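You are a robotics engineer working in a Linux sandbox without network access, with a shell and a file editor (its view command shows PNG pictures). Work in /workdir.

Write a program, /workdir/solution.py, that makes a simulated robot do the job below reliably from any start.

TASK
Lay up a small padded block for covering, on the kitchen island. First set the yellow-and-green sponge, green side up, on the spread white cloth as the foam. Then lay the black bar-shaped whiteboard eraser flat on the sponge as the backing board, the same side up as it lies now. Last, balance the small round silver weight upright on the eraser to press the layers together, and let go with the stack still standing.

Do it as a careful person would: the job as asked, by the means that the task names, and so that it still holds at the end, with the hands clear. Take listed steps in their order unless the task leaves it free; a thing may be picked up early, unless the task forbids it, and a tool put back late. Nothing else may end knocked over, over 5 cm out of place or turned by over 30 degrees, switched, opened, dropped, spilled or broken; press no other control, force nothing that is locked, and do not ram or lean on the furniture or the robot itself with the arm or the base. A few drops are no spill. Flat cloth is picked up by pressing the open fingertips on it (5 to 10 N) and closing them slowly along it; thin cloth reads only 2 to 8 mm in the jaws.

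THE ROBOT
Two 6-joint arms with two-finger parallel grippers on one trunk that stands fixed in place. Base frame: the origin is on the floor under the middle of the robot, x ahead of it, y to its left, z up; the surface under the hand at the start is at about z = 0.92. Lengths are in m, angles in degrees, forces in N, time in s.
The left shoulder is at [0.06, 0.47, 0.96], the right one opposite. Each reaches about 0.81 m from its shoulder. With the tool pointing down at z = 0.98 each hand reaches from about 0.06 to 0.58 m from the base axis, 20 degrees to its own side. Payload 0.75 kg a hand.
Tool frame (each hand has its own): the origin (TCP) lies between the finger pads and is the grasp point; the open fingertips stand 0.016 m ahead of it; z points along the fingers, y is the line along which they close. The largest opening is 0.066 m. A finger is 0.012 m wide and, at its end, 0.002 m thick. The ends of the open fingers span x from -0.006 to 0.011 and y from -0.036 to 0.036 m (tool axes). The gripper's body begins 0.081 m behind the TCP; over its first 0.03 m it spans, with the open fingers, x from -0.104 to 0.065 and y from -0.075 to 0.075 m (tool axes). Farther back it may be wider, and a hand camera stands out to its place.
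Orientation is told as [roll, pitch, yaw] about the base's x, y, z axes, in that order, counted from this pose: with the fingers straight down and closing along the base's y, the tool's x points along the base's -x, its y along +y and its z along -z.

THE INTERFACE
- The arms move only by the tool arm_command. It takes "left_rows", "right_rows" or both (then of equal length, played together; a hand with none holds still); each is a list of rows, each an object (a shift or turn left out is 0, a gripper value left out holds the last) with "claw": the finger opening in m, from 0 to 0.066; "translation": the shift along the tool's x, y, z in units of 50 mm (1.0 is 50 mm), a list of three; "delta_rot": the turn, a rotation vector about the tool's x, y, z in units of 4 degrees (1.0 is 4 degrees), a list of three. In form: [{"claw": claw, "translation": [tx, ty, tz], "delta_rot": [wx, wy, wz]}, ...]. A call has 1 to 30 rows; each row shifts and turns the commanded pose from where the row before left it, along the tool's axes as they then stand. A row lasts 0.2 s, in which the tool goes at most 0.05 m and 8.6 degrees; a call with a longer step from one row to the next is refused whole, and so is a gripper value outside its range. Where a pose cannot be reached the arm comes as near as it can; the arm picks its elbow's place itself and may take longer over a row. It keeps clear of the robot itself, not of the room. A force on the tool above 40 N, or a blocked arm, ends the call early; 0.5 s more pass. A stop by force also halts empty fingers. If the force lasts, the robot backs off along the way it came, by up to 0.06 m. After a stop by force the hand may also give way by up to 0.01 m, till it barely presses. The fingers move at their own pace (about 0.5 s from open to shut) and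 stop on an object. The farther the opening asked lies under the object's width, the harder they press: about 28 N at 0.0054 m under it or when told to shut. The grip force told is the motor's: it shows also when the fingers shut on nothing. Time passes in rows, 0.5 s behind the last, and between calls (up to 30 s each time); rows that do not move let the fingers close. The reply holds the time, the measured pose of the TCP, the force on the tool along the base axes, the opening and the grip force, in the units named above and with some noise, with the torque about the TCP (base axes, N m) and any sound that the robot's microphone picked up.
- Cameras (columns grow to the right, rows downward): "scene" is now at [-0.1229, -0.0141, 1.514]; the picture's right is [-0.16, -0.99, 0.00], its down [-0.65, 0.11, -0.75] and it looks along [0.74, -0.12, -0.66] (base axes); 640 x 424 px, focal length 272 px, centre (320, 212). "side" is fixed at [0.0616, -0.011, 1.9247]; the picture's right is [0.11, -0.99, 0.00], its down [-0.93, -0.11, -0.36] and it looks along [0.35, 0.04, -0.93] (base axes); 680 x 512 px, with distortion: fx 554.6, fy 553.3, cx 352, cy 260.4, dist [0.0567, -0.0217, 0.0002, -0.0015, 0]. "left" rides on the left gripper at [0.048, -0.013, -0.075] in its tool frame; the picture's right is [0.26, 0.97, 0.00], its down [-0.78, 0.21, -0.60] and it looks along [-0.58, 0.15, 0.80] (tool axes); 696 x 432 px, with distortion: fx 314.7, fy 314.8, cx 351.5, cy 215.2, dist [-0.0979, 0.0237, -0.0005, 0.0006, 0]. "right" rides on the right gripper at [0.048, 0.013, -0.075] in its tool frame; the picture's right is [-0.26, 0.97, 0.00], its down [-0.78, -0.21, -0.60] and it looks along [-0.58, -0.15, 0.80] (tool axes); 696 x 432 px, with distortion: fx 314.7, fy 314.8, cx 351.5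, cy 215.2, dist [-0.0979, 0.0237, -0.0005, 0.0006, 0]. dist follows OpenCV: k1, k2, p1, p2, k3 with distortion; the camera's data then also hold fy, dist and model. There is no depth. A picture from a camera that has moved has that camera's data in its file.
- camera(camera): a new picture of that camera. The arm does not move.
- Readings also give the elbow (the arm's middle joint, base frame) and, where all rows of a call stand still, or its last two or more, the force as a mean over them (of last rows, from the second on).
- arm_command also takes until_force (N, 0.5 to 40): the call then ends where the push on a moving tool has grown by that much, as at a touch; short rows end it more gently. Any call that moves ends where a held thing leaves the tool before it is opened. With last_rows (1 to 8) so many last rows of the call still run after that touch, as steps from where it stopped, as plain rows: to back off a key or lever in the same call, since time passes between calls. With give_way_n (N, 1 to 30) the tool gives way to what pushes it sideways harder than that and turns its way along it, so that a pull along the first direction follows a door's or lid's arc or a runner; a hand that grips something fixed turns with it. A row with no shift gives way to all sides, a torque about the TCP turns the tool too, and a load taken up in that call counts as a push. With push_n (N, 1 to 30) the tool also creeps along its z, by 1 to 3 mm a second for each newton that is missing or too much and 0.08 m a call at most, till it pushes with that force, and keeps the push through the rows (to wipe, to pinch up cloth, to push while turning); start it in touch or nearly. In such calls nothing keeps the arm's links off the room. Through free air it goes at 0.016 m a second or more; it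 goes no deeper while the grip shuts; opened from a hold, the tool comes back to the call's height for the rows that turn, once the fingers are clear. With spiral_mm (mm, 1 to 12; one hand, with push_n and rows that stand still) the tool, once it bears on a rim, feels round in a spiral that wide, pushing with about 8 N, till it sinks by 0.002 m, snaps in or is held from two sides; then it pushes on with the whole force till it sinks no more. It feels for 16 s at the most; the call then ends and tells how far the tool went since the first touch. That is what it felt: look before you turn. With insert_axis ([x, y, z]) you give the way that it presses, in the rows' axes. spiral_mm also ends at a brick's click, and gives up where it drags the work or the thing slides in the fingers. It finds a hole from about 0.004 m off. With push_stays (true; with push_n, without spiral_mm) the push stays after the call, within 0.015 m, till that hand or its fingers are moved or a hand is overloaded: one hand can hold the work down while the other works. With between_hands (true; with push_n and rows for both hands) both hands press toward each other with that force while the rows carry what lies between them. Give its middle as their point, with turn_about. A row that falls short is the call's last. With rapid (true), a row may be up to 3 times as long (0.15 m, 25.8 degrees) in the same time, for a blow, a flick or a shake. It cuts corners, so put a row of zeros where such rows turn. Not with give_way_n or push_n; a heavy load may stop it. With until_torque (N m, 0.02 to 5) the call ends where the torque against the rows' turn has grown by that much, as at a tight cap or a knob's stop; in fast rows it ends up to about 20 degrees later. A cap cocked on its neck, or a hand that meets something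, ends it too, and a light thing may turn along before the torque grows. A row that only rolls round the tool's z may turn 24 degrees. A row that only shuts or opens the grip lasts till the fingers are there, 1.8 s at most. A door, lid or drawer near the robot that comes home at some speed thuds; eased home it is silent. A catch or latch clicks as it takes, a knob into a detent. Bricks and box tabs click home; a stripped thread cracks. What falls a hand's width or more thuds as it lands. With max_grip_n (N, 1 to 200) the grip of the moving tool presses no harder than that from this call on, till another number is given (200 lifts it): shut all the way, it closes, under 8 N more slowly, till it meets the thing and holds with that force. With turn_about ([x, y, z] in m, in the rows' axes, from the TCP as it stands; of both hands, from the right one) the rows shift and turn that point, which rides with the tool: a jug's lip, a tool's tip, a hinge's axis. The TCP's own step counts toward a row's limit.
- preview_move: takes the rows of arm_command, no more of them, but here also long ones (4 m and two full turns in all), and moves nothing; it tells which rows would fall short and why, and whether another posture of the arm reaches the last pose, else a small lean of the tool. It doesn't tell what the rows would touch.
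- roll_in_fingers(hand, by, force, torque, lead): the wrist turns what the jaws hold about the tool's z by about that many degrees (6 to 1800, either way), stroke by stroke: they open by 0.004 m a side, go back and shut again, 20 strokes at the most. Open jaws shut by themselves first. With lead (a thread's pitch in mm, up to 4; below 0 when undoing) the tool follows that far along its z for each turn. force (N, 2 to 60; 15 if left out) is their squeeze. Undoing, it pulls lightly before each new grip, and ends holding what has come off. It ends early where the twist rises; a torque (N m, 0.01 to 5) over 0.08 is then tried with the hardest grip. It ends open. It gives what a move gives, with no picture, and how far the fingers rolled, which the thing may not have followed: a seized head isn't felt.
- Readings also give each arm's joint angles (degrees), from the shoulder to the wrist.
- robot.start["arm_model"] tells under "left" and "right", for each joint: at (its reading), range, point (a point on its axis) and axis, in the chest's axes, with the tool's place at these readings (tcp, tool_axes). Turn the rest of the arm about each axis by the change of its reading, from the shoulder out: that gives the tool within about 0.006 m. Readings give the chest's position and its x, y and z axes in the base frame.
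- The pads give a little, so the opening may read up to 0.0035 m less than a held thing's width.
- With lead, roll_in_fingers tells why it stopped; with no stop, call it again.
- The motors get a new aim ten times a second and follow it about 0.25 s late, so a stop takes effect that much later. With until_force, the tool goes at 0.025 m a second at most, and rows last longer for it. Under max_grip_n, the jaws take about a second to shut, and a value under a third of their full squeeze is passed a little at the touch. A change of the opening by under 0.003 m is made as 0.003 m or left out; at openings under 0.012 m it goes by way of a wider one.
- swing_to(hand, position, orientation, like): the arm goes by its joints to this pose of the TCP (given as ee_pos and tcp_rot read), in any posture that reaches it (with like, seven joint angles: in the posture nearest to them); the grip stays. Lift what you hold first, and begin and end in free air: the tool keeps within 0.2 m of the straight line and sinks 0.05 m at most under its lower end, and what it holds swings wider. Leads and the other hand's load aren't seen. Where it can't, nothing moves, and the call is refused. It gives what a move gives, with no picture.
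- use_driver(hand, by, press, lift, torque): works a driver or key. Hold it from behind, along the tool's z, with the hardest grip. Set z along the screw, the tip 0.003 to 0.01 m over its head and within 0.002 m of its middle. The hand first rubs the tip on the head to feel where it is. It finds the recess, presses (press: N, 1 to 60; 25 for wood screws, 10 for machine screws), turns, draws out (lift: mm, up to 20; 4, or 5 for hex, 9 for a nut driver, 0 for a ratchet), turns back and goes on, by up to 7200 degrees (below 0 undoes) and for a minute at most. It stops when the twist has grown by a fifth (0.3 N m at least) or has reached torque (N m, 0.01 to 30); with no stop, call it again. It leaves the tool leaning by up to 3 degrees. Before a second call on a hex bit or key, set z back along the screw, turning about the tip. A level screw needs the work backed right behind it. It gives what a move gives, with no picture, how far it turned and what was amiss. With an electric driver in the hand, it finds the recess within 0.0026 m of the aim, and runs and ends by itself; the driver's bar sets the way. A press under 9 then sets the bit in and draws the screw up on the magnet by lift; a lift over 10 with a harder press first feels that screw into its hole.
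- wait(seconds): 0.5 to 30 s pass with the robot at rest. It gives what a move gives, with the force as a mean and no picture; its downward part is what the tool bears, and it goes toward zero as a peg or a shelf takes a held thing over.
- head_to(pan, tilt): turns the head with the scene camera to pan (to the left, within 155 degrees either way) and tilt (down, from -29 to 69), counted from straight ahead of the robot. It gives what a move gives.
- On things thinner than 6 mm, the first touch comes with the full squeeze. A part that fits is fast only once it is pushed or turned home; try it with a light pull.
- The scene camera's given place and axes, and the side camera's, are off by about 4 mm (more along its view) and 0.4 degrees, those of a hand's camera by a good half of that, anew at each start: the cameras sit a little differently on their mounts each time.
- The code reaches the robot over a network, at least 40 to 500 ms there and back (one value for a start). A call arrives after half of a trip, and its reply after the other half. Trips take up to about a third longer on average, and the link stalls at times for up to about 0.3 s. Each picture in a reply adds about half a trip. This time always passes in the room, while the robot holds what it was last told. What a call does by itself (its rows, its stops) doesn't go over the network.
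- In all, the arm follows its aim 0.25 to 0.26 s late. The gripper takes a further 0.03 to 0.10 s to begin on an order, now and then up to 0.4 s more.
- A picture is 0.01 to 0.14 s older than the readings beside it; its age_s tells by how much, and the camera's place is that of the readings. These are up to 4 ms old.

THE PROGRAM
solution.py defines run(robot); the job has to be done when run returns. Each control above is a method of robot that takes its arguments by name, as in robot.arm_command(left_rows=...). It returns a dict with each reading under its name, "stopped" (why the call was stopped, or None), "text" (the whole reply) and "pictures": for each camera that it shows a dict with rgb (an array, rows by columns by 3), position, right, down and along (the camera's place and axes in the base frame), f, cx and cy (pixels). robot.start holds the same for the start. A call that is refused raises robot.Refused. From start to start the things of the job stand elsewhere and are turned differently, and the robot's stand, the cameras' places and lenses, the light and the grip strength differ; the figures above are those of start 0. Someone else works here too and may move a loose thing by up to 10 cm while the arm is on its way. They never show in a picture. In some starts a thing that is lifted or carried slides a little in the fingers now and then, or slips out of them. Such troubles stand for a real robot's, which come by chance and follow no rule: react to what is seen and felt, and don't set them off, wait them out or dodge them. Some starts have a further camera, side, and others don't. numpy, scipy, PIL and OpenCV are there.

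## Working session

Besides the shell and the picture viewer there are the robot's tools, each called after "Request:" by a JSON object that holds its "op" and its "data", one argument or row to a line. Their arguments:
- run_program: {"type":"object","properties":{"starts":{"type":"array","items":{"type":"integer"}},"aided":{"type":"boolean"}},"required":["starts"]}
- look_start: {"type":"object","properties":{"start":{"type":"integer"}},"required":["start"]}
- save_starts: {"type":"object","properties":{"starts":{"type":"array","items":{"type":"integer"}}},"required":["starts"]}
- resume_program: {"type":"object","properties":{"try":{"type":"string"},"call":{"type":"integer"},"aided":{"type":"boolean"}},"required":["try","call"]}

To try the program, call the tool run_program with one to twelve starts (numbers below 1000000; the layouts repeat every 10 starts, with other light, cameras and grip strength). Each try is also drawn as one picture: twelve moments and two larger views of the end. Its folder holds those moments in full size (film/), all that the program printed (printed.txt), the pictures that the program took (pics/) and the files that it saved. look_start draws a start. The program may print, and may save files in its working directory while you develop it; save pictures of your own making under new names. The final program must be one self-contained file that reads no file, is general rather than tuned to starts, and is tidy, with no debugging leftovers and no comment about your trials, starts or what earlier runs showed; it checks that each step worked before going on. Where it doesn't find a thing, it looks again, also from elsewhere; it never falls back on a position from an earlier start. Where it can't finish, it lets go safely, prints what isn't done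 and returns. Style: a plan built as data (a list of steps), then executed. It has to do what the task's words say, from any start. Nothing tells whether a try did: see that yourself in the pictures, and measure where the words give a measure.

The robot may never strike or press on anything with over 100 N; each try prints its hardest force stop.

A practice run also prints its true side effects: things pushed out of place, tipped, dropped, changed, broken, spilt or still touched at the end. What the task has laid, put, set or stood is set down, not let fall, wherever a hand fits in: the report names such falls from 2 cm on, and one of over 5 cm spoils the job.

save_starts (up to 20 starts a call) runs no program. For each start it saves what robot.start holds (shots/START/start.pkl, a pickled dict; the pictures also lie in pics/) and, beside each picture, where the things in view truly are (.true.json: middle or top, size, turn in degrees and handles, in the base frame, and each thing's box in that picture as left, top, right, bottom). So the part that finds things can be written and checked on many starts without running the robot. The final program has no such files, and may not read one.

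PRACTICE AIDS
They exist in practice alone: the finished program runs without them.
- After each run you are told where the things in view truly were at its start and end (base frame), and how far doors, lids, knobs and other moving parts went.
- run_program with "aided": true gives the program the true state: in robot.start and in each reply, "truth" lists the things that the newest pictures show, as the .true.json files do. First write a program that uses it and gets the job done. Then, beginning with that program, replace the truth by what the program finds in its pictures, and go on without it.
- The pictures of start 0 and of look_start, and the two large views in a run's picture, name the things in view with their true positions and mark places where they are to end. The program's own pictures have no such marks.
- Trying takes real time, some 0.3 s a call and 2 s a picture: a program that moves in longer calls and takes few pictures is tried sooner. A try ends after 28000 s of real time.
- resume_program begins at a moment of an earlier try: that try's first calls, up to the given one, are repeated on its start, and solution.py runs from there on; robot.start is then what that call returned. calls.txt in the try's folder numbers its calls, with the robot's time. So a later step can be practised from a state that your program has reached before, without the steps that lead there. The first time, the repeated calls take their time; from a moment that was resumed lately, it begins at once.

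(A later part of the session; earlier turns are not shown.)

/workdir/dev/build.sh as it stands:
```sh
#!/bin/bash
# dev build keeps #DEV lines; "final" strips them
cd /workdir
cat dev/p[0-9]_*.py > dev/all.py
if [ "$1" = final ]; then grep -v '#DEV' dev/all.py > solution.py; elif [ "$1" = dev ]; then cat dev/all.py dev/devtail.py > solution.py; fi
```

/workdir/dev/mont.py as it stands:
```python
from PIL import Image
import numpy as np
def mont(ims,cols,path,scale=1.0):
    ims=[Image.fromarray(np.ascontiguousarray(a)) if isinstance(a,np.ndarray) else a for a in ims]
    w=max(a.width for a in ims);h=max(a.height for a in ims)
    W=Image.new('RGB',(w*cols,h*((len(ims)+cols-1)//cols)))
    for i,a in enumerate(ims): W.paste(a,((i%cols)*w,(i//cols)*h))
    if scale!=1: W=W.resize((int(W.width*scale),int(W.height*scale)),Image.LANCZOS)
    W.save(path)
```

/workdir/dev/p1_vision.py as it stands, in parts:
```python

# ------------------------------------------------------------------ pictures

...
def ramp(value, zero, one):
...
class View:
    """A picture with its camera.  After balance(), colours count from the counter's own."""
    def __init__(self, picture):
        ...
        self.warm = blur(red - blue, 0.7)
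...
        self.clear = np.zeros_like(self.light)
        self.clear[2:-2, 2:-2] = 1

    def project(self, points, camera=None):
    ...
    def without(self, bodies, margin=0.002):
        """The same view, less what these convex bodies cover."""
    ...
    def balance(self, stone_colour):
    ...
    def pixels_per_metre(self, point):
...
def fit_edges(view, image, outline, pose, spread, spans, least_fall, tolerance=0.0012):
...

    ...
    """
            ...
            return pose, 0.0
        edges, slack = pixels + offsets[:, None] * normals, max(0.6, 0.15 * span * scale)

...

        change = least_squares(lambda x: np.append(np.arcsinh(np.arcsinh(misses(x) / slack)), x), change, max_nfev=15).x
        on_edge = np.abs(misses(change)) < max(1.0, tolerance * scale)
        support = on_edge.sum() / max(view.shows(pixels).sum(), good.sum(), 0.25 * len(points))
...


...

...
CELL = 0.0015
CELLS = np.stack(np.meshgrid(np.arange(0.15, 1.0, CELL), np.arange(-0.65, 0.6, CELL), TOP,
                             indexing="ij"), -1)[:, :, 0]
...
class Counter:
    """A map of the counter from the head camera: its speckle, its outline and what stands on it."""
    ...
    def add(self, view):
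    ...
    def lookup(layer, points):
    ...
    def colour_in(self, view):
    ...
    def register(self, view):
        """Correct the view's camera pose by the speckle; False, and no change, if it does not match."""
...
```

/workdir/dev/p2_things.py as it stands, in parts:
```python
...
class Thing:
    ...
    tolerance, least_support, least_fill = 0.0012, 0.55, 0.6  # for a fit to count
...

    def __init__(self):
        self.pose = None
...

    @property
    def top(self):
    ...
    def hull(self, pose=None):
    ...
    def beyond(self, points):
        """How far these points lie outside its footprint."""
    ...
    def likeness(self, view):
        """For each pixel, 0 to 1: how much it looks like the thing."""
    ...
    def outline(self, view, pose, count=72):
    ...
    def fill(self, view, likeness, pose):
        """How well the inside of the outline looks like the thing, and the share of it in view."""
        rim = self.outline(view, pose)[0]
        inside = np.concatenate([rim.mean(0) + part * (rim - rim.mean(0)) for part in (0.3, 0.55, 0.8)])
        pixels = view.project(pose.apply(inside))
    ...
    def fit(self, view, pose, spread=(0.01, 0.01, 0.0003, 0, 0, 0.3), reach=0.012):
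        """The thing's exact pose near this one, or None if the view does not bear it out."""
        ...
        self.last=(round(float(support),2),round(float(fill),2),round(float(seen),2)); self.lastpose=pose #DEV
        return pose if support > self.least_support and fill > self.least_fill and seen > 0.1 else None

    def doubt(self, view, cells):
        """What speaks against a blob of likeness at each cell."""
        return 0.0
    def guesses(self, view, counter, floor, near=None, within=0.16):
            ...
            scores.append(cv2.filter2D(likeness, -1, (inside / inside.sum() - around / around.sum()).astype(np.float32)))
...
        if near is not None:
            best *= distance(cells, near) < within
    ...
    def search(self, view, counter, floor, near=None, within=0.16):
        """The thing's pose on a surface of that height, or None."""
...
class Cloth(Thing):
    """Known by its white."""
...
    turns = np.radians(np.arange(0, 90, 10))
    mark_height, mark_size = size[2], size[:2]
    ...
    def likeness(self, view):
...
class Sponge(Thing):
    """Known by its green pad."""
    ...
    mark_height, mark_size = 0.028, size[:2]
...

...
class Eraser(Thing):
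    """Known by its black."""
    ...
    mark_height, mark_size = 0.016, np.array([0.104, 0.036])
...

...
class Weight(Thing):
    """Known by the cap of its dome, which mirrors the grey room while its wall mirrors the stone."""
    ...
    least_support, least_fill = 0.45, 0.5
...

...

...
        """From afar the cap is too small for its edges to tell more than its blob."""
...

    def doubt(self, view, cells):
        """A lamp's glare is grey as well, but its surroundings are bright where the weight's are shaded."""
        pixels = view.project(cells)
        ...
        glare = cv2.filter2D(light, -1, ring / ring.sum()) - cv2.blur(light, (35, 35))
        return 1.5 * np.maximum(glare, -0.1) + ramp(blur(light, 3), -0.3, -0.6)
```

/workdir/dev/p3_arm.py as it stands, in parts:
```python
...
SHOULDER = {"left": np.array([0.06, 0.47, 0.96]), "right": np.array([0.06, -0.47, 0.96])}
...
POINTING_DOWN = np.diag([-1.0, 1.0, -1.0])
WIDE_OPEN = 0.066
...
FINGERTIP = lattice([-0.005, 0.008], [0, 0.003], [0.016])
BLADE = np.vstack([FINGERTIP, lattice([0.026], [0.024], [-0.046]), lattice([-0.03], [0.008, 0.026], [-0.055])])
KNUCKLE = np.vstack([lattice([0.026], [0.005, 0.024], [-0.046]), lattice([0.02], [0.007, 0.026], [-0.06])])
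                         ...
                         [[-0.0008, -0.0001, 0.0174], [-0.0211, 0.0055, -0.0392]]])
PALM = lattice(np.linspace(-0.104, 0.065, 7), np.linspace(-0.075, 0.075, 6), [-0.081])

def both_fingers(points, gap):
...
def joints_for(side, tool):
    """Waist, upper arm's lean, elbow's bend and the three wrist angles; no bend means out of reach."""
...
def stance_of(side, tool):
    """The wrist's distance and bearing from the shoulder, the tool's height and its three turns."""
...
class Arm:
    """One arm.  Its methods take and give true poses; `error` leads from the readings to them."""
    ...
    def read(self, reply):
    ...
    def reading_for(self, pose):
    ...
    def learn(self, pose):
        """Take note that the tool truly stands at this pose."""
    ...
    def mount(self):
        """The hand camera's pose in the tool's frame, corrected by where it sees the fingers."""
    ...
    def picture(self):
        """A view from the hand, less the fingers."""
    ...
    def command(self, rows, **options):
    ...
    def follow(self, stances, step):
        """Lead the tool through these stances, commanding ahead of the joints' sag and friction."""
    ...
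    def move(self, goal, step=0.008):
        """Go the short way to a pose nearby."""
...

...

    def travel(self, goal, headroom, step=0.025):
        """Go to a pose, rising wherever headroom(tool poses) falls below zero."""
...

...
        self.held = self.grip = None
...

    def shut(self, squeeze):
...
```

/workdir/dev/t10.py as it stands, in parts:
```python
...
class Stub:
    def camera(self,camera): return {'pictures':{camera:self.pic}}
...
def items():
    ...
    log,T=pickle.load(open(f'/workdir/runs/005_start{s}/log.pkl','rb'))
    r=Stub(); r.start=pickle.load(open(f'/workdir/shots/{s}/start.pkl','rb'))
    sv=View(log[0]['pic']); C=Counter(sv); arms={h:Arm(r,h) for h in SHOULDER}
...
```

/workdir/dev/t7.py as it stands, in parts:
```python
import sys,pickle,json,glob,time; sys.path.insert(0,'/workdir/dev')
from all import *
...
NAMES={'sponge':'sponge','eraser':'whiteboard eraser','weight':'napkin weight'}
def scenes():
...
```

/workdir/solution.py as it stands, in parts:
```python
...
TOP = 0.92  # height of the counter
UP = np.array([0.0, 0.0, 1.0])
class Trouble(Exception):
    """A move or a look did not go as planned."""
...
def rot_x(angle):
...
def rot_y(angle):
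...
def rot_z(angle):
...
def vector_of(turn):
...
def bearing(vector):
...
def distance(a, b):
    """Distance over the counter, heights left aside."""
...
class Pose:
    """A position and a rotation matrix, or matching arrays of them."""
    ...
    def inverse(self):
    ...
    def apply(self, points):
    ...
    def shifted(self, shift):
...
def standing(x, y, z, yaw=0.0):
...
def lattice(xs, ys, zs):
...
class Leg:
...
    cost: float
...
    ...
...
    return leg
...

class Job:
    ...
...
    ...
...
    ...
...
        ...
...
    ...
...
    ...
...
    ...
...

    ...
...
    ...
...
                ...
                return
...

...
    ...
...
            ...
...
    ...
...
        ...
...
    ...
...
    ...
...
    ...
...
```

View /workdir/pics/m0.png

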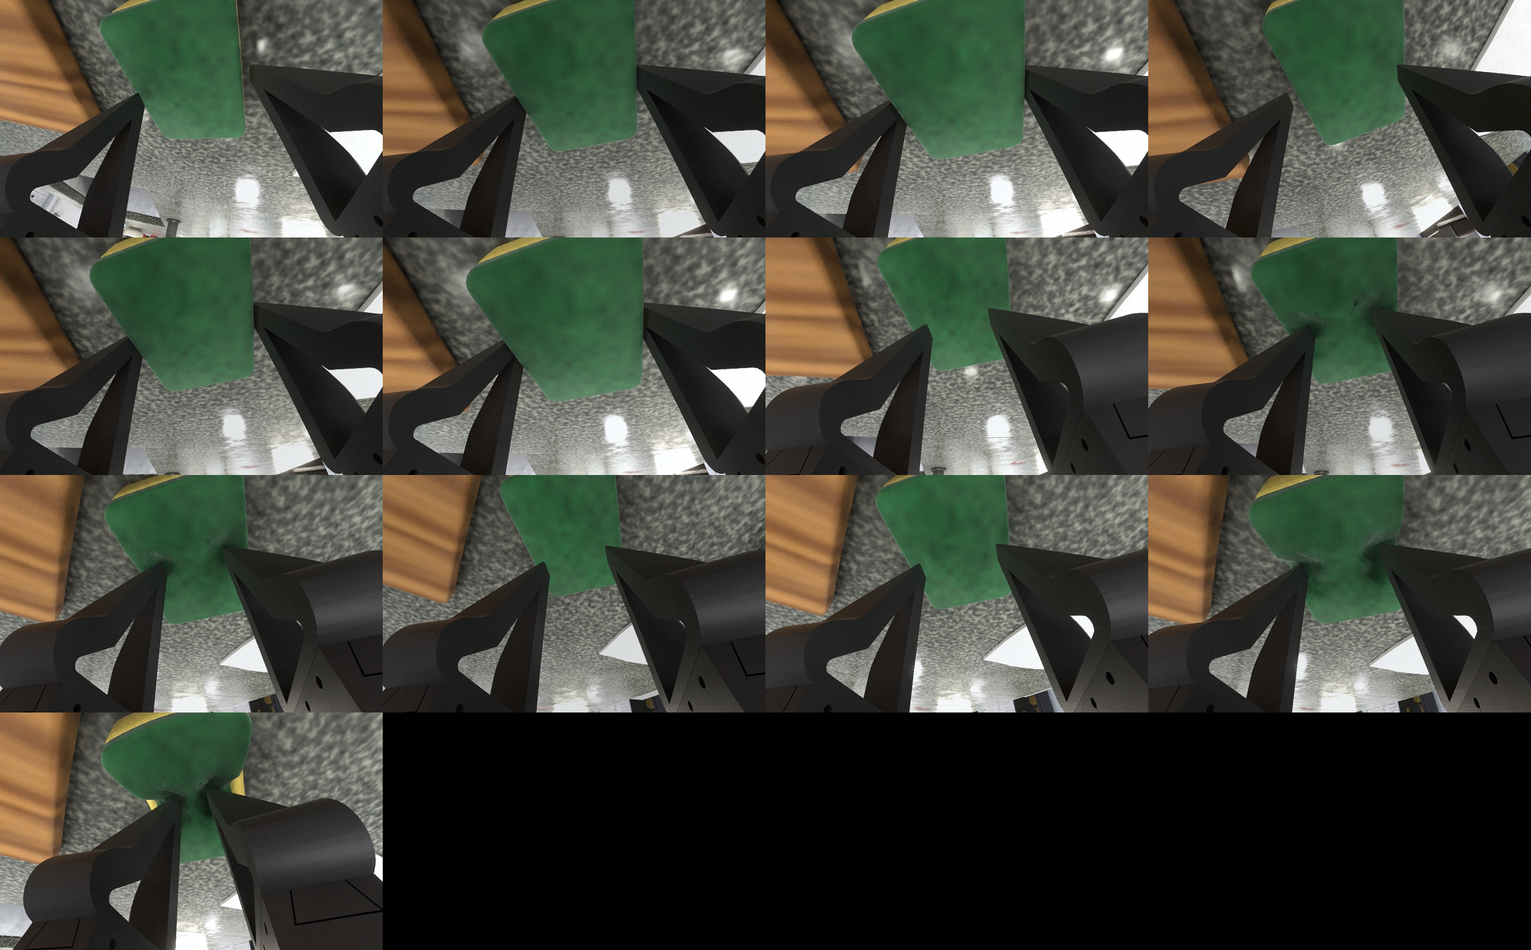

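```bash
cd /workdir; cat > dev/p4_plan.py <<'E'
# ------------------------------------------------------------------ choosing arm, grip and way

HAND_POINTS = np.vstack([PALM, *both_fingers(BLADE, WIDE_OPEN), *both_fingers(KNUCKLE, WIDE_OPEN)])
HAND_MARGINS = np.where(np.arange(len(HAND_POINTS)) < len(PALM), 0.006, -0.002)
TIP = np.array([0.0015, 0.0, 0.016])  # midway between the fingertips
SLIDE_GAP, SLIDE_DEPTH = 0.034, 0.007
SPOTS = lattice(np.arange(0.3, 0.7, 0.03), np.arange(-0.39, 0.4, 0.03), [TOP])


@dataclass
class Leg:
    """One move of a thing by one arm; grip is the tool's pose in the thing's frame."""
    cost: float
    arm: Arm
    grip: Pose
    source: Pose
    target: Pose
    action: str


def grips_for(thing, rolls=(0,)):
    """Grips across the thing, and what each costs.  A tilt above zero hangs the camera under the fingers."""
    tilt, roll = (angles.ravel() for angles in np.meshgrid(np.radians(np.arange(-40, 66, 5)), np.radians(rolls)))
    rot = rot_x(roll) @ rot_y(-tilt) @ POINTING_DOWN
    grips = Pose(-rot @ (TIP - thing.inset * UP), rot)
    lowest = grips.apply(np.vstack(both_fingers(FINGERTIP, WIDE_OPEN)))[..., 2].min(1)
    return grips.shifted(np.outer(thing.tip_height - lowest, UP)), (tilt / 0.7) ** 2 + (roll / 0.25) ** 2


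def presses_for(thing):
    """Ways to press both fingertips on the thing's top, and what each costs."""
    tilt, yaw = (angles.ravel() for angles in np.meshgrid(np.radians(np.arange(0, 61, 10)), np.radians(np.arange(0, 180, 20))))
    rot = rot_z(yaw) @ rot_y(-tilt) @ POINTING_DOWN
    return Pose((thing.size[2] - SLIDE_DEPTH) * UP - rot @ TIP, rot), (tilt / 0.9) ** 2


def drawn_back(grip, height):
    """The grip raised by this much, and drawn back along its tilt."""
    lean = grip.rot[:, 2] * [1, 0, 0] / grip.rot[2, 2]
    return grip.shifted(height * (UP + np.clip(lean, -0.6, 0.6)))


def rolled(grip, thing, side, roll, out, height):
    """The grip rolled so that one fingertip leads, this far outside the thing and above its top."""
    rot, tip = rot_x(-side * roll) @ grip.rot, TIP + [0, side * WIDE_OPEN / 2, 0]
    place = np.array([grip.apply(tip)[0], side * (WIDE_OPEN / 2 + out), thing.size[2] + height])
    return Pose(place - rot @ tip, rot)


def headroom(tools, relief, points=HAND_POINTS, margins=HAND_MARGINS):
    """How far each pose of the tool keeps these points over what stands on the counter."""
    places = tools.apply(points)
    return (places[..., 2] - Counter.lookup(relief, places) - margins).min(-1)


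def effort(arm, tools, relief):
    """How awkward each pose of the tool is to work at (infinite if it won't do), and the wrist's turn."""
    joints = np.degrees(joints_for(arm.side, arm.reading_for(tools.shifted(0.025 * UP))))
    bend, twist, pitch, turn = np.moveaxis(joints[..., 2:], -1, 0)
    cost = 3 * ramp(bend, 50, 15) ** 2 + ramp(np.abs(turn), 60, 170) ** 2 * 0.4 + ramp(pitch, 105, 120)
    able = (bend > 12) & (pitch > 15) & (pitch < 120) & (np.abs(twist) < 80) & (np.abs(turn) < 167)
    able[able] = headroom(tools[able], relief) > 0
    return np.where(able, cost, np.inf), np.radians(turn)


def leg_costs(arm, grips, sources, targets, relief):
    """The cost of a move from each source to each target with each grip."""
    poses, costs = grips
    take, turn_from = effort(arm, sources[:, None] @ poses, relief)
    put, turn_to = effort(arm, targets[:, None] @ poses, relief)
    return take[:, None] + put + costs + 0.12 * (turn_from[:, None] - turn_to) ** 2


def best_leg(arm, grips, sources, targets, relief, extra, action):
    costs = leg_costs(arm, grips, sources, targets, relief) + extra[..., None]
    source, target, grip = np.unravel_index(costs.argmin(), costs.shape)
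    return Leg(costs.min(), arm, grips[0][grip], sources[source], targets[target], action)


def choose_leg(arms, thing, goals, goal_costs, relief, room):
    """The thing's next move: straight to a goal, or to a free spot from which that is easier."""
    here = thing.pose @ standing(0, 0, 0, thing.ways)
    grips = grips_for(thing)
    legs = [best_leg(arm, grips, here, goals, relief, goal_costs, "stack") for arm in arms]
    if min(leg.cost for leg in legs) > 1.5:
        spots = SPOTS[(distance(SPOTS, thing.pose.pos) < 0.33) & (Counter.lookup(room, SPOTS) > 0.03)]
        yaws = np.radians(np.arange(0, 360, 20))
        stops = standing(*np.repeat(spots, len(yaws), 0).T, np.tile(yaws, len(spots)))
        onward = np.min([(leg_costs(arm, grips, stops, goals, relief).min(2) + goal_costs).min(1) for arm in arms], 0)
        alike = onward.reshape(len(spots), -1, len(yaws) // 2 if len(thing.turns) > 1 else 1)
        onward = np.broadcast_to(alike.min(1, keepdims=True), alike.shape).ravel()
        space = Counter.lookup(room, stops.apply(thing.footprint)).min(1)
        onward = onward + 2 * distance(stops.pos, thing.pose.pos) + ramp(space, 0.05, 0.015)
        useful = np.isfinite(onward) & (space > 0.015)
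        if useful.any():
            stops, onward = stops[useful], onward[useful]
            for arm in arms:
                legs.append(best_leg(arm, grips_for(thing, thing.rolls), here, stops, relief, onward + 1.0, "shift"))
                if thing.slides:
                    extra = onward + 0.6 + slide_costs(thing, here, stops, room)
                    legs.append(best_leg(arm, presses_for(thing), here, stops, relief, extra, "slide"))
    leg = min(legs, key=lambda leg: leg.cost)
    if not np.isfinite(leg.cost):
        raise Trouble(f"neither arm can bring the {thing.name} to its place")
    return leg


def between(source, target, part):
    """The upright pose that part of the way from one to the other."""
    turn = (target.yaw - source.yaw + np.pi) % (2 * np.pi) - np.pi
    return standing(*np.moveaxis(source.pos + part * (target.pos - source.pos), -1, 0), source.yaw + part * turn)


def slide_costs(thing, sources, targets, room):
    """Nothing for a straight slide with a free way and little turn, infinite otherwise."""
    least = min(0.01, Counter.lookup(room, thing.pose.apply(thing.footprint)).min() - 0.002)
    free = np.cos(sources.yaw[:, None] - targets.yaw) > -0.1
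    for part in np.linspace(0.1, 0.9, 9):
        free &= Counter.lookup(room, between(sources[:, None], targets, part).apply(thing.footprint)).min(-1) > max(least, 0)
    return np.where(free, 0, np.inf)


E
cat > dev/p5_job.py <<'E'
# ------------------------------------------------------------------ the job

class Moved(Trouble):
    """A thing is in view, but no longer where the move was planned for."""


class Job:
    HEAD_LOOKS = ((0, 42), (12, 38), (-12, 46))
    ENTRY_ROLL = np.radians(12)

    def __init__(self, robot, things):
        self.robot, self.things = robot, things
        self.arms = [Arm(robot, side) for side in SHOULDER]
        self.counter = None
        self.head = None

    # ---- what is known

    def below(self, thing):
        return self.things[:self.things.index(thing)]

    def others(self, thing):
        return [other for other in self.things if other is not thing and other.pose is not None]

    def relief(self, thing=None):
        """The height of what stands on the counter, this thing and the flat cloth left aside."""
        heights = np.where(self.counter.off_board < 0.012, TOP + BOARD_HEIGHT, TOP)
        for other in self.others(thing):
            if other.size[2] > 0.01:
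                heights = np.where(other.beyond(CELLS) < 0.012, np.maximum(heights, other.top), heights)
        return heights

    def room(self, thing):
        """How far each place is from the other things, the board and the counter's rim."""
        return np.min([self.counter.inland - 0.02, self.counter.off_board]
                      + [other.beyond(CELLS) for other in self.others(thing)], 0)

    # ---- looking

    def head_view(self, look=0):
        if self.head != look:
            self.robot.head_to(pan=self.HEAD_LOOKS[look][0], tilt=self.HEAD_LOOKS[look][1])
            self.head = look
        view = View(self.robot.camera(camera="scene")["pictures"]["scene"])
        if self.counter is None:
            self.counter = Counter(view)
        else:
            view.balance(self.counter.colour)
            if look == 0:
                self.counter.add(view)
        return view

    def hand_view(self, arm):
        """A picture from the hand.  Where it shows enough stone, it also tells where the hand is."""
        view = arm.picture()
        if arm.held:
            arm.held.pose = arm.pose @ arm.grip
        stone = view.without([thing.hull() for thing in self.others(None)], 0.003)
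        arm.stone_colour = self.counter.colour_in(stone) or arm.stone_colour
        if arm.stone_colour is None:
            raise Trouble(f"the {arm.side} camera does not see the counter")
        view.balance(arm.stone_colour)
        if self.counter.register(stone):
            view.camera = stone.camera
            arm.learn(view.camera @ arm.mount.inverse())
            view.quality = stone.quality #DEV
        if arm.held:
            self.check_hold(arm, view)
        DEV.view(self, arm, view) #DEV
        return view

    def check_hold(self, arm, view):
        """Follow a thing that has slid in the fingers."""
        thing = arm.held
        thing.pose = arm.pose @ arm.grip
        seen = thing.fit(view, thing.pose, (0.004, 0.0005, 0.003, 0.01, 0.1, 0.01), 0.008)
        DEV.held(arm, thing, seen) #DEV

    def find(self, thing, view):
        """Look for the thing where it was, then on the layer under it, then all over the counter."""
        below = self.below(thing)
        view = view.without([other.hull() for other in self.others(thing)
                             if other not in below or thing.pose is None or other.beyond(thing.pose.pos) > 0.01])
        pose = thing.pose and thing.fit(view, thing.pose)
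        pose = pose or thing.search(view, self.counter, TOP)
        DEV.found(thing, view, pose) #DEV
        if pose and thing.pose:
            alike = pose @ standing(0, 0, 0, thing.ways)
            pose = alike[np.cos(alike.yaw - thing.pose.yaw).argmax()]
        return pose

    def track(self, arm, thing, within=0.015):
        """Measure the thing anew from the hand."""
        was, seen = thing.pose, self.find(thing, self.hand_view(arm))
        if seen is None:
            raise Trouble(f"the {thing.name} is not where it was")
        thing.pose = seen
        if distance(seen.pos, was.pos) > within or np.cos(seen.yaw - was.yaw) < np.cos(0.3):
            raise Moved(f"the {thing.name} has been moved")

    def survey(self):
        for arm in self.arms:
            self.park(arm)
        view = self.head_view()
        for thing in self.things:
            seen = self.find(thing, view)
            if seen is None or thing.pose is None or distance(seen.pos, thing.pose.pos) > 0.012:
                thing.pose = seen

    # ---- moving

    def travel(self, arm, goal):
        """Cross the counter well above all that stands on it; a load stays as low as is safe."""
        if self.counter is None:
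            return arm.move(goal, 0.03)
        relief = self.relief(arm.held)
        if arm.held:
            points = np.vstack([HAND_POINTS, arm.grip.apply(arm.held.footprint)])
            arm.travel(goal, lambda tools: headroom(tools, np.maximum(relief, TOP + 0.015), points, 0.02), 0.02)
        else:
            arm.travel(goal, lambda tools: headroom(tools, np.maximum(relief, TOP + 0.03), HAND_POINTS, 0.03), 0.03)

    def park(self, arm):
        if np.linalg.norm(arm.pose.pos - arm.rest.pos) > 0.05:
            self.travel(arm, arm.rest)

    def steer(self, arm, thing, offset, slack, step=0.008):
        """Bring the tool to this pose in the thing's frame, looking after each move."""
        for allowed in (1, 1, 1.5, 2):
            arm.move(thing.pose @ offset, step)
            self.track(arm, thing)
            now = thing.pose.inverse() @ arm.pose
            miss = np.append(now.pos - offset.pos, np.linalg.norm(vector_of(now.rot @ offset.rot.T)))
            DEV.miss(arm, miss) #DEV
            if (np.abs(miss) < allowed * np.array([*slack, 0.04])).all():
                return
        raise Trouble(f"the {arm.side} hand does not settle at the {thing.name}")

    def reach_for(self, thing, leg):
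        """Bring the hand over the thing, and see that it is still there."""
        for arm in self.arms:
            if arm is not leg.arm:
                self.park(arm)
        thing.pose = leg.source
        self.travel(leg.arm, thing.pose @ drawn_back(leg.grip, 0.065))
        self.track(leg.arm, thing, 0.025)

    def straddle(self, arm, thing, grip):
        self.steer(arm, thing, drawn_back(grip, thing.size[2] - thing.tip_height + 0.008), (0.005, 0.005, 0.008))
        self.steer(arm, thing, grip, (0.003, 0.004, 0.0025), 0.005)

    def shoehorn(self, arm, thing, grip):
        """Get round a thing as wide as the jaws: one finger goes down beside it and nudges it, then the other follows."""
        relief, roll = self.relief(thing), self.ENTRY_ROLL
        side = min((-1, 1), key=lambda side: effort(
            arm, (thing.pose @ rolled(grip, thing, side, roll, 0.004, -0.008))[None], relief)[0][0])
        self.steer(arm, thing, rolled(grip, thing, side, roll, 0.005, 0.010), (0.005, 0.0018, 0.005))
        self.steer(arm, thing, rolled(grip, thing, side, roll, 0.004, -0.008), (0.005, 0.003, 0.0025), 0.004)
        arm.trace([thing.pose @ rolled(grip, thing, side, part * roll, out, height) for part, out, height in
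                   ((1, -0.002, -0.008), (0.67, -0.004, -0.008), (0.33, -0.006, -0.008), (0, -0.007, -0.010))], 0.002)
        for last in (False, True):
            self.track(arm, thing)
            if abs((thing.pose.inverse() @ arm.pose).pos[1]) > 0.0016:
                raise Trouble(f"a finger has caught on the {thing.name}")
            if not last:
                arm.move(thing.pose @ grip, 0.004)

    def take(self, thing, leg):
        arm = leg.arm
        self.reach_for(thing, leg)
        (self.shoehorn if thing.size[1] > WIDE_OPEN - 0.01 else self.straddle)(arm, thing, leg.grip)
        offset = (thing.pose.inverse() @ arm.pose).pos - leg.grip.pos
        arm.shut(thing.squeeze)
        DEV.say('gap', arm.gap, arm.reply[arm.side + '_gripper_force']) #DEV
        if not thing.gaps[0] < arm.gap < thing.gaps[1]:
            raise Trouble(f"the fingers did not close on the {thing.name}")
        arm.held, arm.grip = thing, leg.grip.shifted(offset * [1, 0, 1]).inverse()
        arm.move(thing.pose @ drawn_back(leg.grip, 0.03))
        self.hand_view(arm)

    def put(self, thing, leg, support=None):
        """Carry the thing to its target, which moves with the support, set it down and let go."""
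        arm, target = leg.arm, leg.target
        seat = support and support.pose.inverse() @ target
        self.travel(arm, target @ drawn_back(leg.grip, 0.03))
        for height, slack in ((0.03, 0.0), (0.012, 0.002), (0.01, 0.002), (0.008, 0.003)):
            if height < 0.03:
                arm.move(target.shifted(height * UP) @ arm.grip.inverse())
            if support:
                self.track(arm, support, 0.03)
                target = support.pose @ seat
            else:
                self.hand_view(arm)
            DEV.miss(arm, np.append((target.inverse() @ thing.pose).pos - height * UP, 0)) #DEV
            if distance(thing.pose.pos, target.pos) < slack:
                break
        for _ in range(2):
            arm.move(target.shifted(-0.003 * UP) @ arm.grip.inverse(), 0.003)
            DEV.miss(arm, np.append((target.inverse() @ arm.pose @ arm.grip).pos, 0)) #DEV
            if (arm.pose @ arm.grip).pos[2] < target.pos[2] + 0.001:
                break
        thing.pose = standing(*(arm.pose @ arm.grip).pos[:2], target.pos[2], target.yaw)
        self.hand_view(arm) #DEV
        thing.pose = standing(*thing.pose.pos[:2], target.pos[2], target.yaw) #DEV
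        arm.open()
        arm.move(arm.pose.shifted(thing.pose.rot @ (drawn_back(leg.grip, 0.05).pos - leg.grip.pos)), 0.006)
        self.track(arm, thing)

    def slide(self, thing, leg):
        """Draw a soft thing over the counter with the fingertips."""
        arm = leg.arm
        self.reach_for(thing, leg)
        arm.open(SLIDE_GAP)
        self.steer(arm, thing, leg.grip.shifted(0.018 * UP), (0.006, 0.006, 0.005))
        arm.move(thing.pose @ leg.grip, 0.004)
        arm.trace([between(thing.pose, leg.target, part) @ leg.grip for part in np.linspace(0.05, 1, 20)], 0.005)
        thing.pose = leg.target
        arm.move(arm.pose.shifted(0.04 * UP))
        arm.open()
        self.track(arm, thing)

    # ---- one layer

    def goals(self, thing, support):
        """Where on the support the thing may go, and what each place costs."""
        if support.size[2] < 0.01:
            shoulder = min(SHOULDER.values(), key=lambda shoulder: distance(shoulder, support.pose.pos))
            yaw, turns = bearing(support.pose.pos - shoulder), np.radians([-20, 0, 20])
        else:
            yaw, turns = support.pose.yaw, np.radians([0] if len(thing.turns) > 1 else [-30, -15, 0, 15, 30])
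        yaws = yaw + np.append(turns, turns + np.pi)
        return standing(*support.pose.pos[:2], support.top, yaws), np.tile(turns ** 2, 2)

    def lay(self, thing, support):
        for _ in range(4):
            leg = choose_leg(self.arms, thing, *self.goals(thing, support), self.relief(thing), self.room(thing))
            DEV.leg(thing, leg) #DEV
            try:
                if leg.action == "slide":
                    self.slide(thing, leg)
                else:
                    self.take(thing, leg)
                    self.put(thing, leg, support if leg.action == "stack" else None)
            except Moved as trouble:
                print(trouble)
                continue
            if leg.action == "stack":
                return


def run(robot):
    cloth, sponge, eraser, weight = things = [Cloth(), Sponge(), Eraser(), Weight()]
    job = Job(robot, things)
    for thing, support in [(sponge, cloth), (eraser, sponge), (weight, eraser)]:
        job.survey()
        job.lay(thing, support)
    job.survey()
E
python3 - <<'E'
p='dev/p2_things.py'; s=open(p).read()
s=s.replace("""    tip_height, inset, squeeze = 0.0, 0.0, 0.0  # how the fingers take it

    def __init__(self):
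        self.pose = None
""","""    tip_height, inset = 0.0, 0.0  # in a grip: the fingertips over its underside, and past its axis
    squeeze, gaps = 0.0, (0.0, 0.0)  # the grip's force, and the openings that tell of a good hold
    rolls, slides = (0,), False  # how else it may be brought nearer

    def __init__(self):
        self.pose = None
        self.footprint = lattice(np.linspace(-0.5, 0.5, 5), np.linspace(-0.5, 0.5, 4), [0]) * self.size
""")
s=s.replace("tip_height, inset, squeeze = 0.008, 0.011, 8","tip_height, inset = 0.009, 0.011\n    squeeze, gaps = 8, (0.036, 0.060)\n    slides = True")
s=s.replace("tip_height, inset, squeeze = 0.006, 0.010, 25","tip_height, inset = 0.006, 0.010\n    squeeze, gaps = 25, (0.024, 0.036)\n    rolls = (-18, -9, 0, 9, 18)")
s=s.replace("tip_height, inset, squeeze = 0.002, 0.006, 28","tip_height, inset = 0.002, 0.006\n    squeeze, gaps = 28, (0.033, 0.043)")
s=s.replace('''    name, size = "cloth", np.array([0.202, 0.202, 0.004])
''','''    name, size = "cloth", np.array([0.202, 0.202, 0.005])
    ways = np.radians([0, 90, 180, 270])
''')
s=s.replace("""        best = (np.max(scores, 0) - self.doubt(view, cells)) * (counter.inland > 0.008)[::2, ::2]
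""","""        best = (np.max(scores, 0) - self.doubt(view, cells)) * (counter.inland > 0.008)[::2, ::2] * (cells[..., 0] < 0.85)
""")
s=s.replace("""    def doubt(self, view, cells):
        \"\"\"A lamp's""","""    def fit(self, view, pose, *args):
        \"\"\"From afar the cap is too small for its edges to tell more than its blob.\"\"\"
        if view.pixels_per_metre(pose.pos) > 700:
            return super().fit(view, pose, *args)
        return pose if self.fill(view, self.likeness(view), pose)[0] > 0.45 else None

    def doubt(self, view, cells):
        \"\"\"A lamp's""")
s=s.replace("return 1.5 * np.maximum(glare, 0) + ramp","return 1.5 * np.maximum(glare, -0.1) + ramp")
open(p,'w').write(s)
p='dev/p1_vision.py'; s=open(p).read()
s=s.replace("CELL = 0.0015\n","BOARD_HEIGHT = 0.045  # the cutting board with what lies on it\nCELL = 0.0015\n")
s=s.replace("        self.clear = np.zeros_like(self.light)\n","        self.rgb = picture['rgb'] #DEV\n        self.clear = np.zeros_like(self.light)\n")
open(p,'w').write(s)
p='dev/p3_arm.py'; s=open(p).read()
s=s.replace('''    def travel(self, goal''','''    def trace(self, poses, step):
        self.follow(np.array([stance_of(self.side, self.reading_for(pose)) for pose in poses]), step)

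    def travel(self, goal''')
s=s.replace('''    def open(self):
        self.held = self.grip = None
        self.command([{"claw": WIDE_OPEN}, {}, {}])''','''    def open(self, gap=WIDE_OPEN):
        self.held = self.grip = None
        self.command([{"claw": gap}, {}, {}])''')
open(p,'w').write(s)
E
cat > dev/devtail.py <<'E'


import pickle, traceback
np.set_printoptions(precision=1,suppress=True,linewidth=200)
class Dev:
    n=0; log=[]; lines=[]; truth={}
    def say(s,*a):
        s.lines.append(' '.join(str(x) for x in a))
    def view(s,job,arm,v):
        s.n+=1
        s.log.append(dict(n=s.n,pic=s.lastpic,camera=(v.camera.pos,v.camera.rot),tool=(arm.pose.pos,arm.pose.rot),gap=arm.gap,side=arm.side,held=arm.held and arm.held.name,colour=arm.stone_colour,
            things={t.name:(t.pose.pos,t.pose.rot) for t in job.things if t.pose},truth=dict(s.truth),clear=v.clear>0,marks=[]))
        s.say(f'#{s.n} {arm.side} reg',getattr(v,'quality',None),'err',arm.error.pos*1000,np.degrees(vector_of(arm.error.rot)),'bend',round(np.degrees(joints_for(arm.side,arm.reading)[2])),'gap',arm.gap)
    def mark(s,th,v,p,ok):
        if s.log and p is not None: s.log[-1]['marks'].append((v.project(p.apply(th.outline(v,p)[0])),ok))
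    def held(s,arm,th,seen):
        s.say('   held',th.name,getattr(th,'last',None),seen and ((th.pose.inverse()@seen).pos*1000,np.degrees(vector_of(th.pose.rot.T@seen.rot))))
    def found(s,th,v,p):
        if v.rgb.shape[1]==640 and (not s.log or s.log[-1]['pic'] is not s.lastpic):
            s.n+=1; s.say(f'#{s.n} head'); s.log.append(dict(n=s.n,pic=s.lastpic,side='head',truth=dict(s.truth),clear=v.clear>-1,marks=[]))
        t=s.truth.get({'cloth':'dish cloth','eraser':'whiteboard eraser','weight':'napkin weight'}.get(th.name,th.name))
        s.say('   found',th.name,getattr(th,'last',None),p and (p.pos*1000,round(float(np.degrees(p.yaw)),1)),'vs truth',p and t and (p.pos-t['centre'])[:2]*1000, 'scores',getattr(th,'scores',None))
        s.mark(th,v,p or getattr(th,'lastpose',None),p is not None); th.scores=None
    def miss(s,arm,m): s.say('   miss',m[:3]*1000,round(float(np.degrees(m[3])),1))
    def leg(s,th,leg):
        st=stance_of(leg.arm.side,leg.source@leg.grip); en=stance_of(leg.arm.side,leg.target@leg.grip)
        t=f'LEG {th.name} {leg.action} {leg.arm.side} cost {leg.cost:.2f} yaw/roll/tilt {np.degrees(st[3:])} -> {np.degrees(en[3:])} to {leg.target.pos*1000}'
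        s.say(t); print(t)
DEV=Dev()
class Spy:
    def __init__(s,r): s.r=r; s.start=r.start; s.Refused=r.Refused
    def __getattr__(s,k):
        f=getattr(s.r,k)
        def g(**a):
            out=f(**a)
            if k=='camera':
                DEV.lastpic=out['pictures'][a['camera']]
                DEV.truth.update({t['name']:t for t in out.get('truth') or []})
            if out.get('stopped'): DEV.say('STOPPED',out['stopped'])
            return out
        return g
_run=run; _print=print
def print(*a): DEV.say('PRINT',*a); _print(*a)
def run(robot):
    try: _run(Spy(robot))
    except Exception: print(traceback.format_exc()[-700:])
    finally:
        open('dev.txt','w').write('\n'.join(l for l in DEV.lines if not l.startswith('PRINT LEG')))
        pickle.dump(DEV.log,open('log.pkl','wb'))
E
cat > dev/sh.py <<'E'
import sys,glob,pickle,cv2,numpy as np; sys.path.insert(0,'/workdir/dev')
from mont import mont
run=sorted(glob.glob(f'/workdir/runs/*{sys.argv[1]}'))[-1]; log=pickle.load(open(run+'/log.pkl','rb'))
idx=eval(sys.argv[2]); cols=int(sys.argv[3]) if len(sys.argv)>3 else 4; sc=float(sys.argv[4]) if len(sys.argv)>4 else 0.55
ims=[]
for i in idx:
    if i>len(log): continue
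    e=log[i-1 if i>0 else i]; a=e['pic']['rgb'].copy()
    for uv,ok in e['marks']:
        for u in uv: cv2.circle(a,(int(round(u[0])),int(round(u[1]))),1 if e['side']!='head' else 0,(255,0,0) if ok else (255,0,255),-1)
    cv2.putText(a,str(e['n']),(5,30),0,1,(255,255,0),2); ims.append(a)
mont(ims,cols,'/workdir/pics/m0.png',sc)
E
cat > dev/tp.py <<'E'
import sys,pickle,time; sys.path.insert(0,'/workdir/dev')
exec(open('/workdir/solution.py').read())
from t7 import scenes,NAMES
class Stub: pass
seen=set()
for s,pic,T in scenes():
    if int(s)%10 in seen: continue
    seen.add(int(s)%10)
    r=Stub(); r.start=pickle.load(open(f'/workdir/shots/{s}/start.pkl','rb'))
    things=[Cloth(),Sponge(),Eraser(),Weight()]; job=Job(r,things); v=View(pic); job.counter=Counter(v); DEV.lastpic=pic
    for t in things: t.pose=job.find(t,v)
    _print('layout',s)
    for th,su in zip(things[1:],things):
        for k in range(3):
            t0=time.time(); leg=choose_leg(job.arms,th,*job.goals(th,su),job.relief(th),job.room(th)); DEV.leg(th,leg); th.pose=leg.target
            b=[round(np.degrees(joints_for(leg.arm.side,p@leg.grip)[2])) for p in (leg.source,leg.target)]; _print('      bend',b,round(time.time()-t0,1),'s')
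            if leg.action=='stack': break
E
dev/build.sh dev; python3 dev/tp.py | paste -sd' ' | sed 's/LEG/\n/g; s/layout/\nlayout/g'
```

```text
layout 20 
 sponge stack right cost 0.29 yaw/roll/tilt [-29.8   0.  -15. ] -> [  0.   0. -15.] to [ 526.5 -135.3  924.9]       bend [84, 48] 0.2 s 
 eraser stack right cost 0.68 yaw/roll/tilt [ 91.9   0.  -20. ] -> [ -0.   0. -20.] to [ 526.5 -135.3  955.9]       bend [102, 51] 0.2 s 
 weight stack right cost 2.73 yaw/roll/tilt [ -0.9   0.  -55. ] -> [ -0.   0. -55.] to [ 526.5 -135.3  981.9]       bend [34, 89] 0.3 s 
layout 21 
 sponge slide right cost 2.22 yaw/roll/tilt [  8.4   0.  -20. ] -> [ 76.5   0.  -20. ] to [390. -60. 920.]       bend [47, 55] 0.3 s 
 sponge stack left cost 0.70 yaw/roll/tilt [-26.  -0. -30.] -> [ -0.   0. -30.] to [578.3 164.  924.9]       bend [47, 59] 0.2 s 
 eraser stack left cost 0.78 yaw/roll/tilt [ 79.   0. -25.] -> [ -0.   0. -25.] to [578.3 164.  955.9]       bend [65, 48] 0.2 s 
 weight stack left cost 0.57 yaw/roll/tilt [  4.9   0.  -30. ] -> [ -0.   0. -30.] to [578.3 164.  981.9]       bend [109, 53] 0.2 s 
layout 22 
 sponge slide right cost 2.37 yaw/roll/tilt [-12.9   0.  -50. ] -> [-71.8   0.  -50. ] to [ 630. -300.  920.]       bend [57, 55] 0.3 s 
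 sponge stack right cost 0.48 yaw/roll/tilt [  4.   0. -25.] -> [ -0.   0. -25.] to [530.2 -79.1 924.9]       bend [55, 48] 0.2 s 
 eraser stack right cost 0.76 yaw/roll/tilt [ 55.1   0.  -30. ] -> [  0.   0. -30.] to [530.2 -79.1 955.9]       bend [108, 52] 0.2 s 
 weight shift left cost 4.28 yaw/roll/tilt [  0.1   0.  -50. ] -> [ 20.   0. -50.] to [360.  60. 920.]       bend [43, 105] 0.2 s 
 weight stack right cost 0.65 yaw/roll/tilt [  5.4   0.  -30. ] -> [  0.   0. -30.] to [530.2 -79.1 981.9]       bend [59, 49] 0.2 s 
layout 23 
 sponge stack right cost 0.60 yaw/roll/tilt [-41.3   0.  -25. ] -> [ -0.   0. -25.] to [528.2 -82.3 924.9]       bend [48, 49] 0.2 s 
 eraser stack right cost 0.59 yaw/roll/tilt [ 18.8   0.  -30. ] -> [ -0.   0. -30.] to [528.2 -82.3 955.9]       bend [98, 53] 0.2 s 
 weight stack right cost 2.19 yaw/roll/tilt [ -7.4   0.  -55. ] -> [ -0.   0. -55.] to [528.2 -82.3 981.9]       bend [42, 80] 0.4 s 
layout 24Traceback (most recent call last):
  File "/workdir/dev/tp.py", line 15, in <module>
    t0=time.time(); leg=choose_leg(job.arms,th,*job.goals(th,su),job.relief(th),job.room(th)); DEV.leg(th,leg); th.pose=leg.target
                        ~~~~~~~~~~^^^^^^^^^^^^^^^^^^^^^^^^^^^^^^^^^^^^^^^^^^^^^^^^^^^^^^^^^^^
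  File "<string>", line 800, in choose_leg
TypeError: unsupported operand type(s) for @: 'NoneType' and 'Pose'
```

```bash
cd /workdir; python3 - <<'E'
p='dev/p3_arm.py'; s=open(p).read()
s=s.replace("PALM = lattice(np.linspace(-0.104, 0.065, 7), np.linspace(-0.075, 0.075, 6), [-0.081])",
"""PALM = np.vstack([lattice(np.linspace(-0.104, 0.065, 6), np.linspace(-0.075, 0.075, 5), [-0.081]),
                  lattice([-0.104, 0.065], np.linspace(-0.075, 0.075, 5), [-0.115]),
                  lattice([-0.05, 0.05], [-0.05, 0, 0.05], [-0.16, -0.2])])""")
open(p,'w').write(s)
p='dev/p4_plan.py'; s=open(p).read()
s=s.replace("(tilt / 0.7) ** 2 + (roll / 0.25) ** 2","(tilt / 0.7) ** 2 + (tilt / 0.9) ** 4 + (roll / 0.25) ** 2")
open(p,'w').write(s)
E
dev/build.sh dev
```

```text
(no output)
```

Request:
{"op": "run_program", "data": {
  "starts": [7],
  "aided": true
}}

```text
start 7: the program ran to its end; ended at 41 s after 21 calls; force stops 0; side effects: sponge is still touched; picture: runs/011_start7/film.png
truly, at the start (base frame, m): sponge middle [0.496, -0.306, 0.936]; dish cloth middle [0.523, -0.082, 0.923], its own corners [[0.41, 0.007, 0.924], [0.431, -0.189, 0.923], [0.629, -0.168, 0.923], [0.607, 0.028, 0.923]], 100% lying open; whiteboard eraser middle [0.337, -0.159, 0.933], turned 25.0 degrees; napkin weight middle [0.47, 0.133, 0.933], turned -18.0 degrees; squeezed lime wedge middle [0.464, -0.52, 0.952], turned -90.0 degrees; squeezed lime wedge middle [0.494, -0.58, 0.952], turned -40.0 degrees; butcher block board middle [0.424, -0.645, 0.932], turned -90.0 degrees; squeezed lime wedge middle [0.464, -0.64, 0.952], turned 10.0 degrees
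truly, at the end (base frame, m): sponge middle [0.521, -0.091, 0.97]; dish cloth middle [0.523, -0.082, 0.923], its own corners [[0.41, 0.007, 0.924], [0.431, -0.189, 0.923], [0.629, -0.168, 0.923], [0.607, 0.028, 0.923]], 100% lying open; whiteboard eraser middle [0.337, -0.159, 0.933], turned 25.0 degrees; napkin weight middle [0.47, 0.133, 0.933], turned -18.0 degrees
LEG sponge stack right cost 0.64 yaw/roll/tilt [ -2.1   0.  -25. ] -> [ -0.   0. -25.] to [533.4 -74.2 924.9]
Traceback (most recent call last):
  File "solution.py", line 1144, in run
    try: _run(Spy(robot))
         ~~~~^^^^^^^^^^^^
  File "solution.py", line 1098, in run
    job.lay(thing, support)
    ~~~~~~~^^^^^^^^^^^^^^^^
  File "solution.py", line 1085, in lay
    self.put(thing, leg, support if leg.action == "stack" else None)
    ~~~~~~~~^^^^^^^^^^^^^^^^^^^^^^^^^^^^^^^^^^^^^^^^^^^^^^^^^^^^^^^^
  File "solution.py", line 1032, in put
    self.track(arm, support, 0.03)
    ~~~~~~~~~~^^^^^^^^^^^^^^^^^^^^
  File "solution.py", line 938, in track
    raise Trouble(f"the {thing.name} is not where it was")
<run_path>.Trouble: the cloth is not where it was
```

```bash
cd /workdir; d=$(ls -d runs/*_start7 | tail -1); cat $d/dev.txt | cut -c1-170
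```

```text
#1 head
   found cloth (0.89, 1.0, 1.0) (array([533.4, -74.2, 919.9]), 6.2) vs truth [10.4  7.8] scores [0.92]
   found sponge (0.57, 0.94, 1.0) (array([ 506.3, -301.2,  919.9]), 19.0) vs truth [10.3  4.8] scores [0.9]
   found eraser (0.94, 0.98, 1.0) (array([ 341.5, -152.1,  920. ]), 25.0) vs truth [4.5 6.9] scores [0.94, 0.56, 0.37]
   found weight None (array([471., 142., 920.]), 0.0) vs truth [1. 9.] scores [0.84, 0.32, 0.27, 0.26]
LEG sponge stack right cost 0.64 yaw/roll/tilt [ -2.1   0.  -25. ] -> [ -0.   0. -25.] to [533.4 -74.2 924.9]
#2 right reg (113, 124) err [8.4 6.9 2.3] [ 2.1 -2.  -2.8] bend 90 gap 0.0661
   found sponge (1.0, 1.0, 0.96) (array([ 503. , -298.2,  919.2]), 18.6) vs truth [7.  7.8] scores None
#3 right reg (131, 139) err [9.1 5.5 2.3] [ 1.6 -1.7 -3.5] bend 87 gap 0.0661
   found sponge (0.92, 0.99, 0.96) (array([ 503.8, -297.2,  918.9]), 18.8) vs truth [7.8 8.8] scores None
   miss [-2.  -2.2 -2.9] 1.4
#4 right reg (133, 144) err [9.3 5.1 2.4] [ 1.7 -1.7 -3.5] bend 87 gap 0.0661
   found sponge (0.96, 0.99, 0.94) (array([ 504. , -297.3,  918.8]), 18.8) vs truth [8.  8.7] scores None
   miss [ 0.8 -0.6  1.6] 0.4
#5 right reg (114, 126) err [9.3 4.9 2.3] [ 1.6 -1.6 -3.6] bend 90 gap 0.0661
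   found sponge (0.96, 0.96, 0.98) (array([ 504.2, -297. ,  919. ]), 18.8) vs truth [8.2 9. ] scores None
   miss [ 0.7 -0.5  0. ] 0.3
#6 right reg (99, 111) err [8.9 7.  2. ] [ 2.  -2.  -3.1] bend 91 gap 0.0661
   found sponge (0.98, 0.91, 0.98) (array([ 500.2, -289.8,  919.5]), 19.7) vs truth [6.2 8.2] scores None
#7 right reg (91, 100) err [8.9 6.8 1.9] [ 2.  -2.  -3.1] bend 91 gap 0.0661
   found sponge (0.96, 0.83, 0.94) (array([ 500. , -289.9,  919.6]), 19.7) vs truth [6.  8.1] scores None
gap 0.0498 4.9
   held sponge (0.77, 0.84, 0.86) (array([ 1.7,  0.1, -1.9]), array([-0. , -3. ,  0.4]))
#8 right reg None err [8.9 6.8 1.9] [ 2.  -2.  -3.1] bend 91 gap 0.0483
   held sponge (0.77, 0.84, 0.86) (array([ 1.8,  0.2, -1.9]), array([ 0. , -3.1,  0.6]))
#9 right reg (70, 78) err [11.6  5.7  1.6] [ 1.9 -2.  -2.9] bend 47 gap 0.0483
   found cloth (0.89, 0.76, 0.09) None vs truth None scores []
PRINT Traceback (most recent call last):
  File "solution.py", line 1144, in run
    try: _run(Spy(robot))
         ~~~~^^^^^^^^^^^^
  File "solution.py", line 1098, in run
    job.lay(thing, support)
    ~~~~~~~^^^^^^^^^^^^^^^^
  File "solution.py", line 1085, in lay
    self.put(thing, leg, support if leg.action == "stack" else None)
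    ~~~~~~~~^^^^^^^^^^^^^^^^^^^^^^^^^^^^^^^^^^^^^^^^^^^^^^^^^^^^^^^^
  File "solution.py", line 1032, in put
    self.track(arm, support, 0.03)
    ~~~~~~~~~~^^^^^^^^^^^^^^^^^^^^
  File "solution.py", line 938, in track
    raise Trouble(f"the {thing.name} is not where it was")
<run_path>.Trouble: the cloth is not where it was
```

```bash
cd /workdir; python3 dev/sh.py start7 '[2,5,6,7,8,9]' 3 0.7
```

```text
(no output)
```

View /workdir/pics/m0.png

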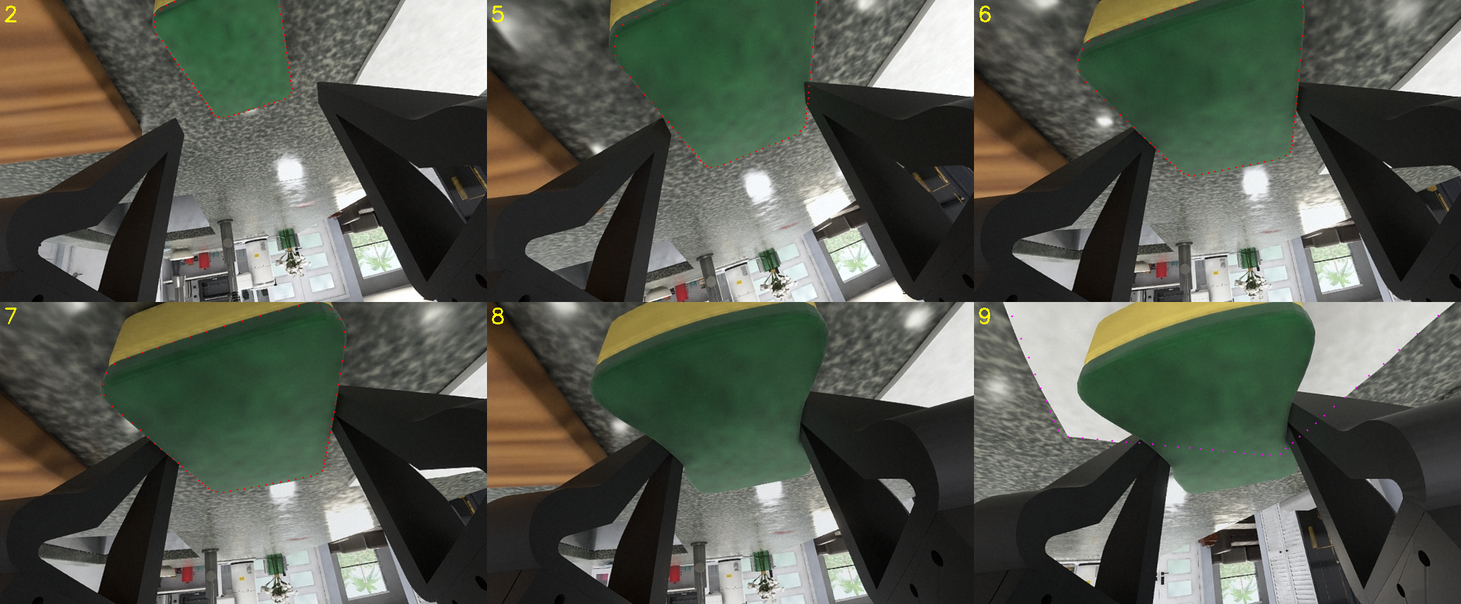

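```bash
cd /workdir; python3 - <<'E'
p='dev/p2_things.py'; s=open(p).read()
s=s.replace("for part in (0.3, 0.55, 0.8)])","for part in (0.3, 0.5, 0.7, 0.85)])").replace("and seen > 0.1 else","and seen > 0.04 else")
open(p,'w').write(s)
p='dev/p1_vision.py'; s=open(p).read()
s=s.replace("max(1.0, tolerance * scale)","max(1.5, tolerance * scale)").replace("max(0.6, 0.15 * span * scale)","max(1.0, 0.15 * span * scale)")
open(p,'w').write(s)
E
dev/build.sh dev
```

```text
(no output)
```

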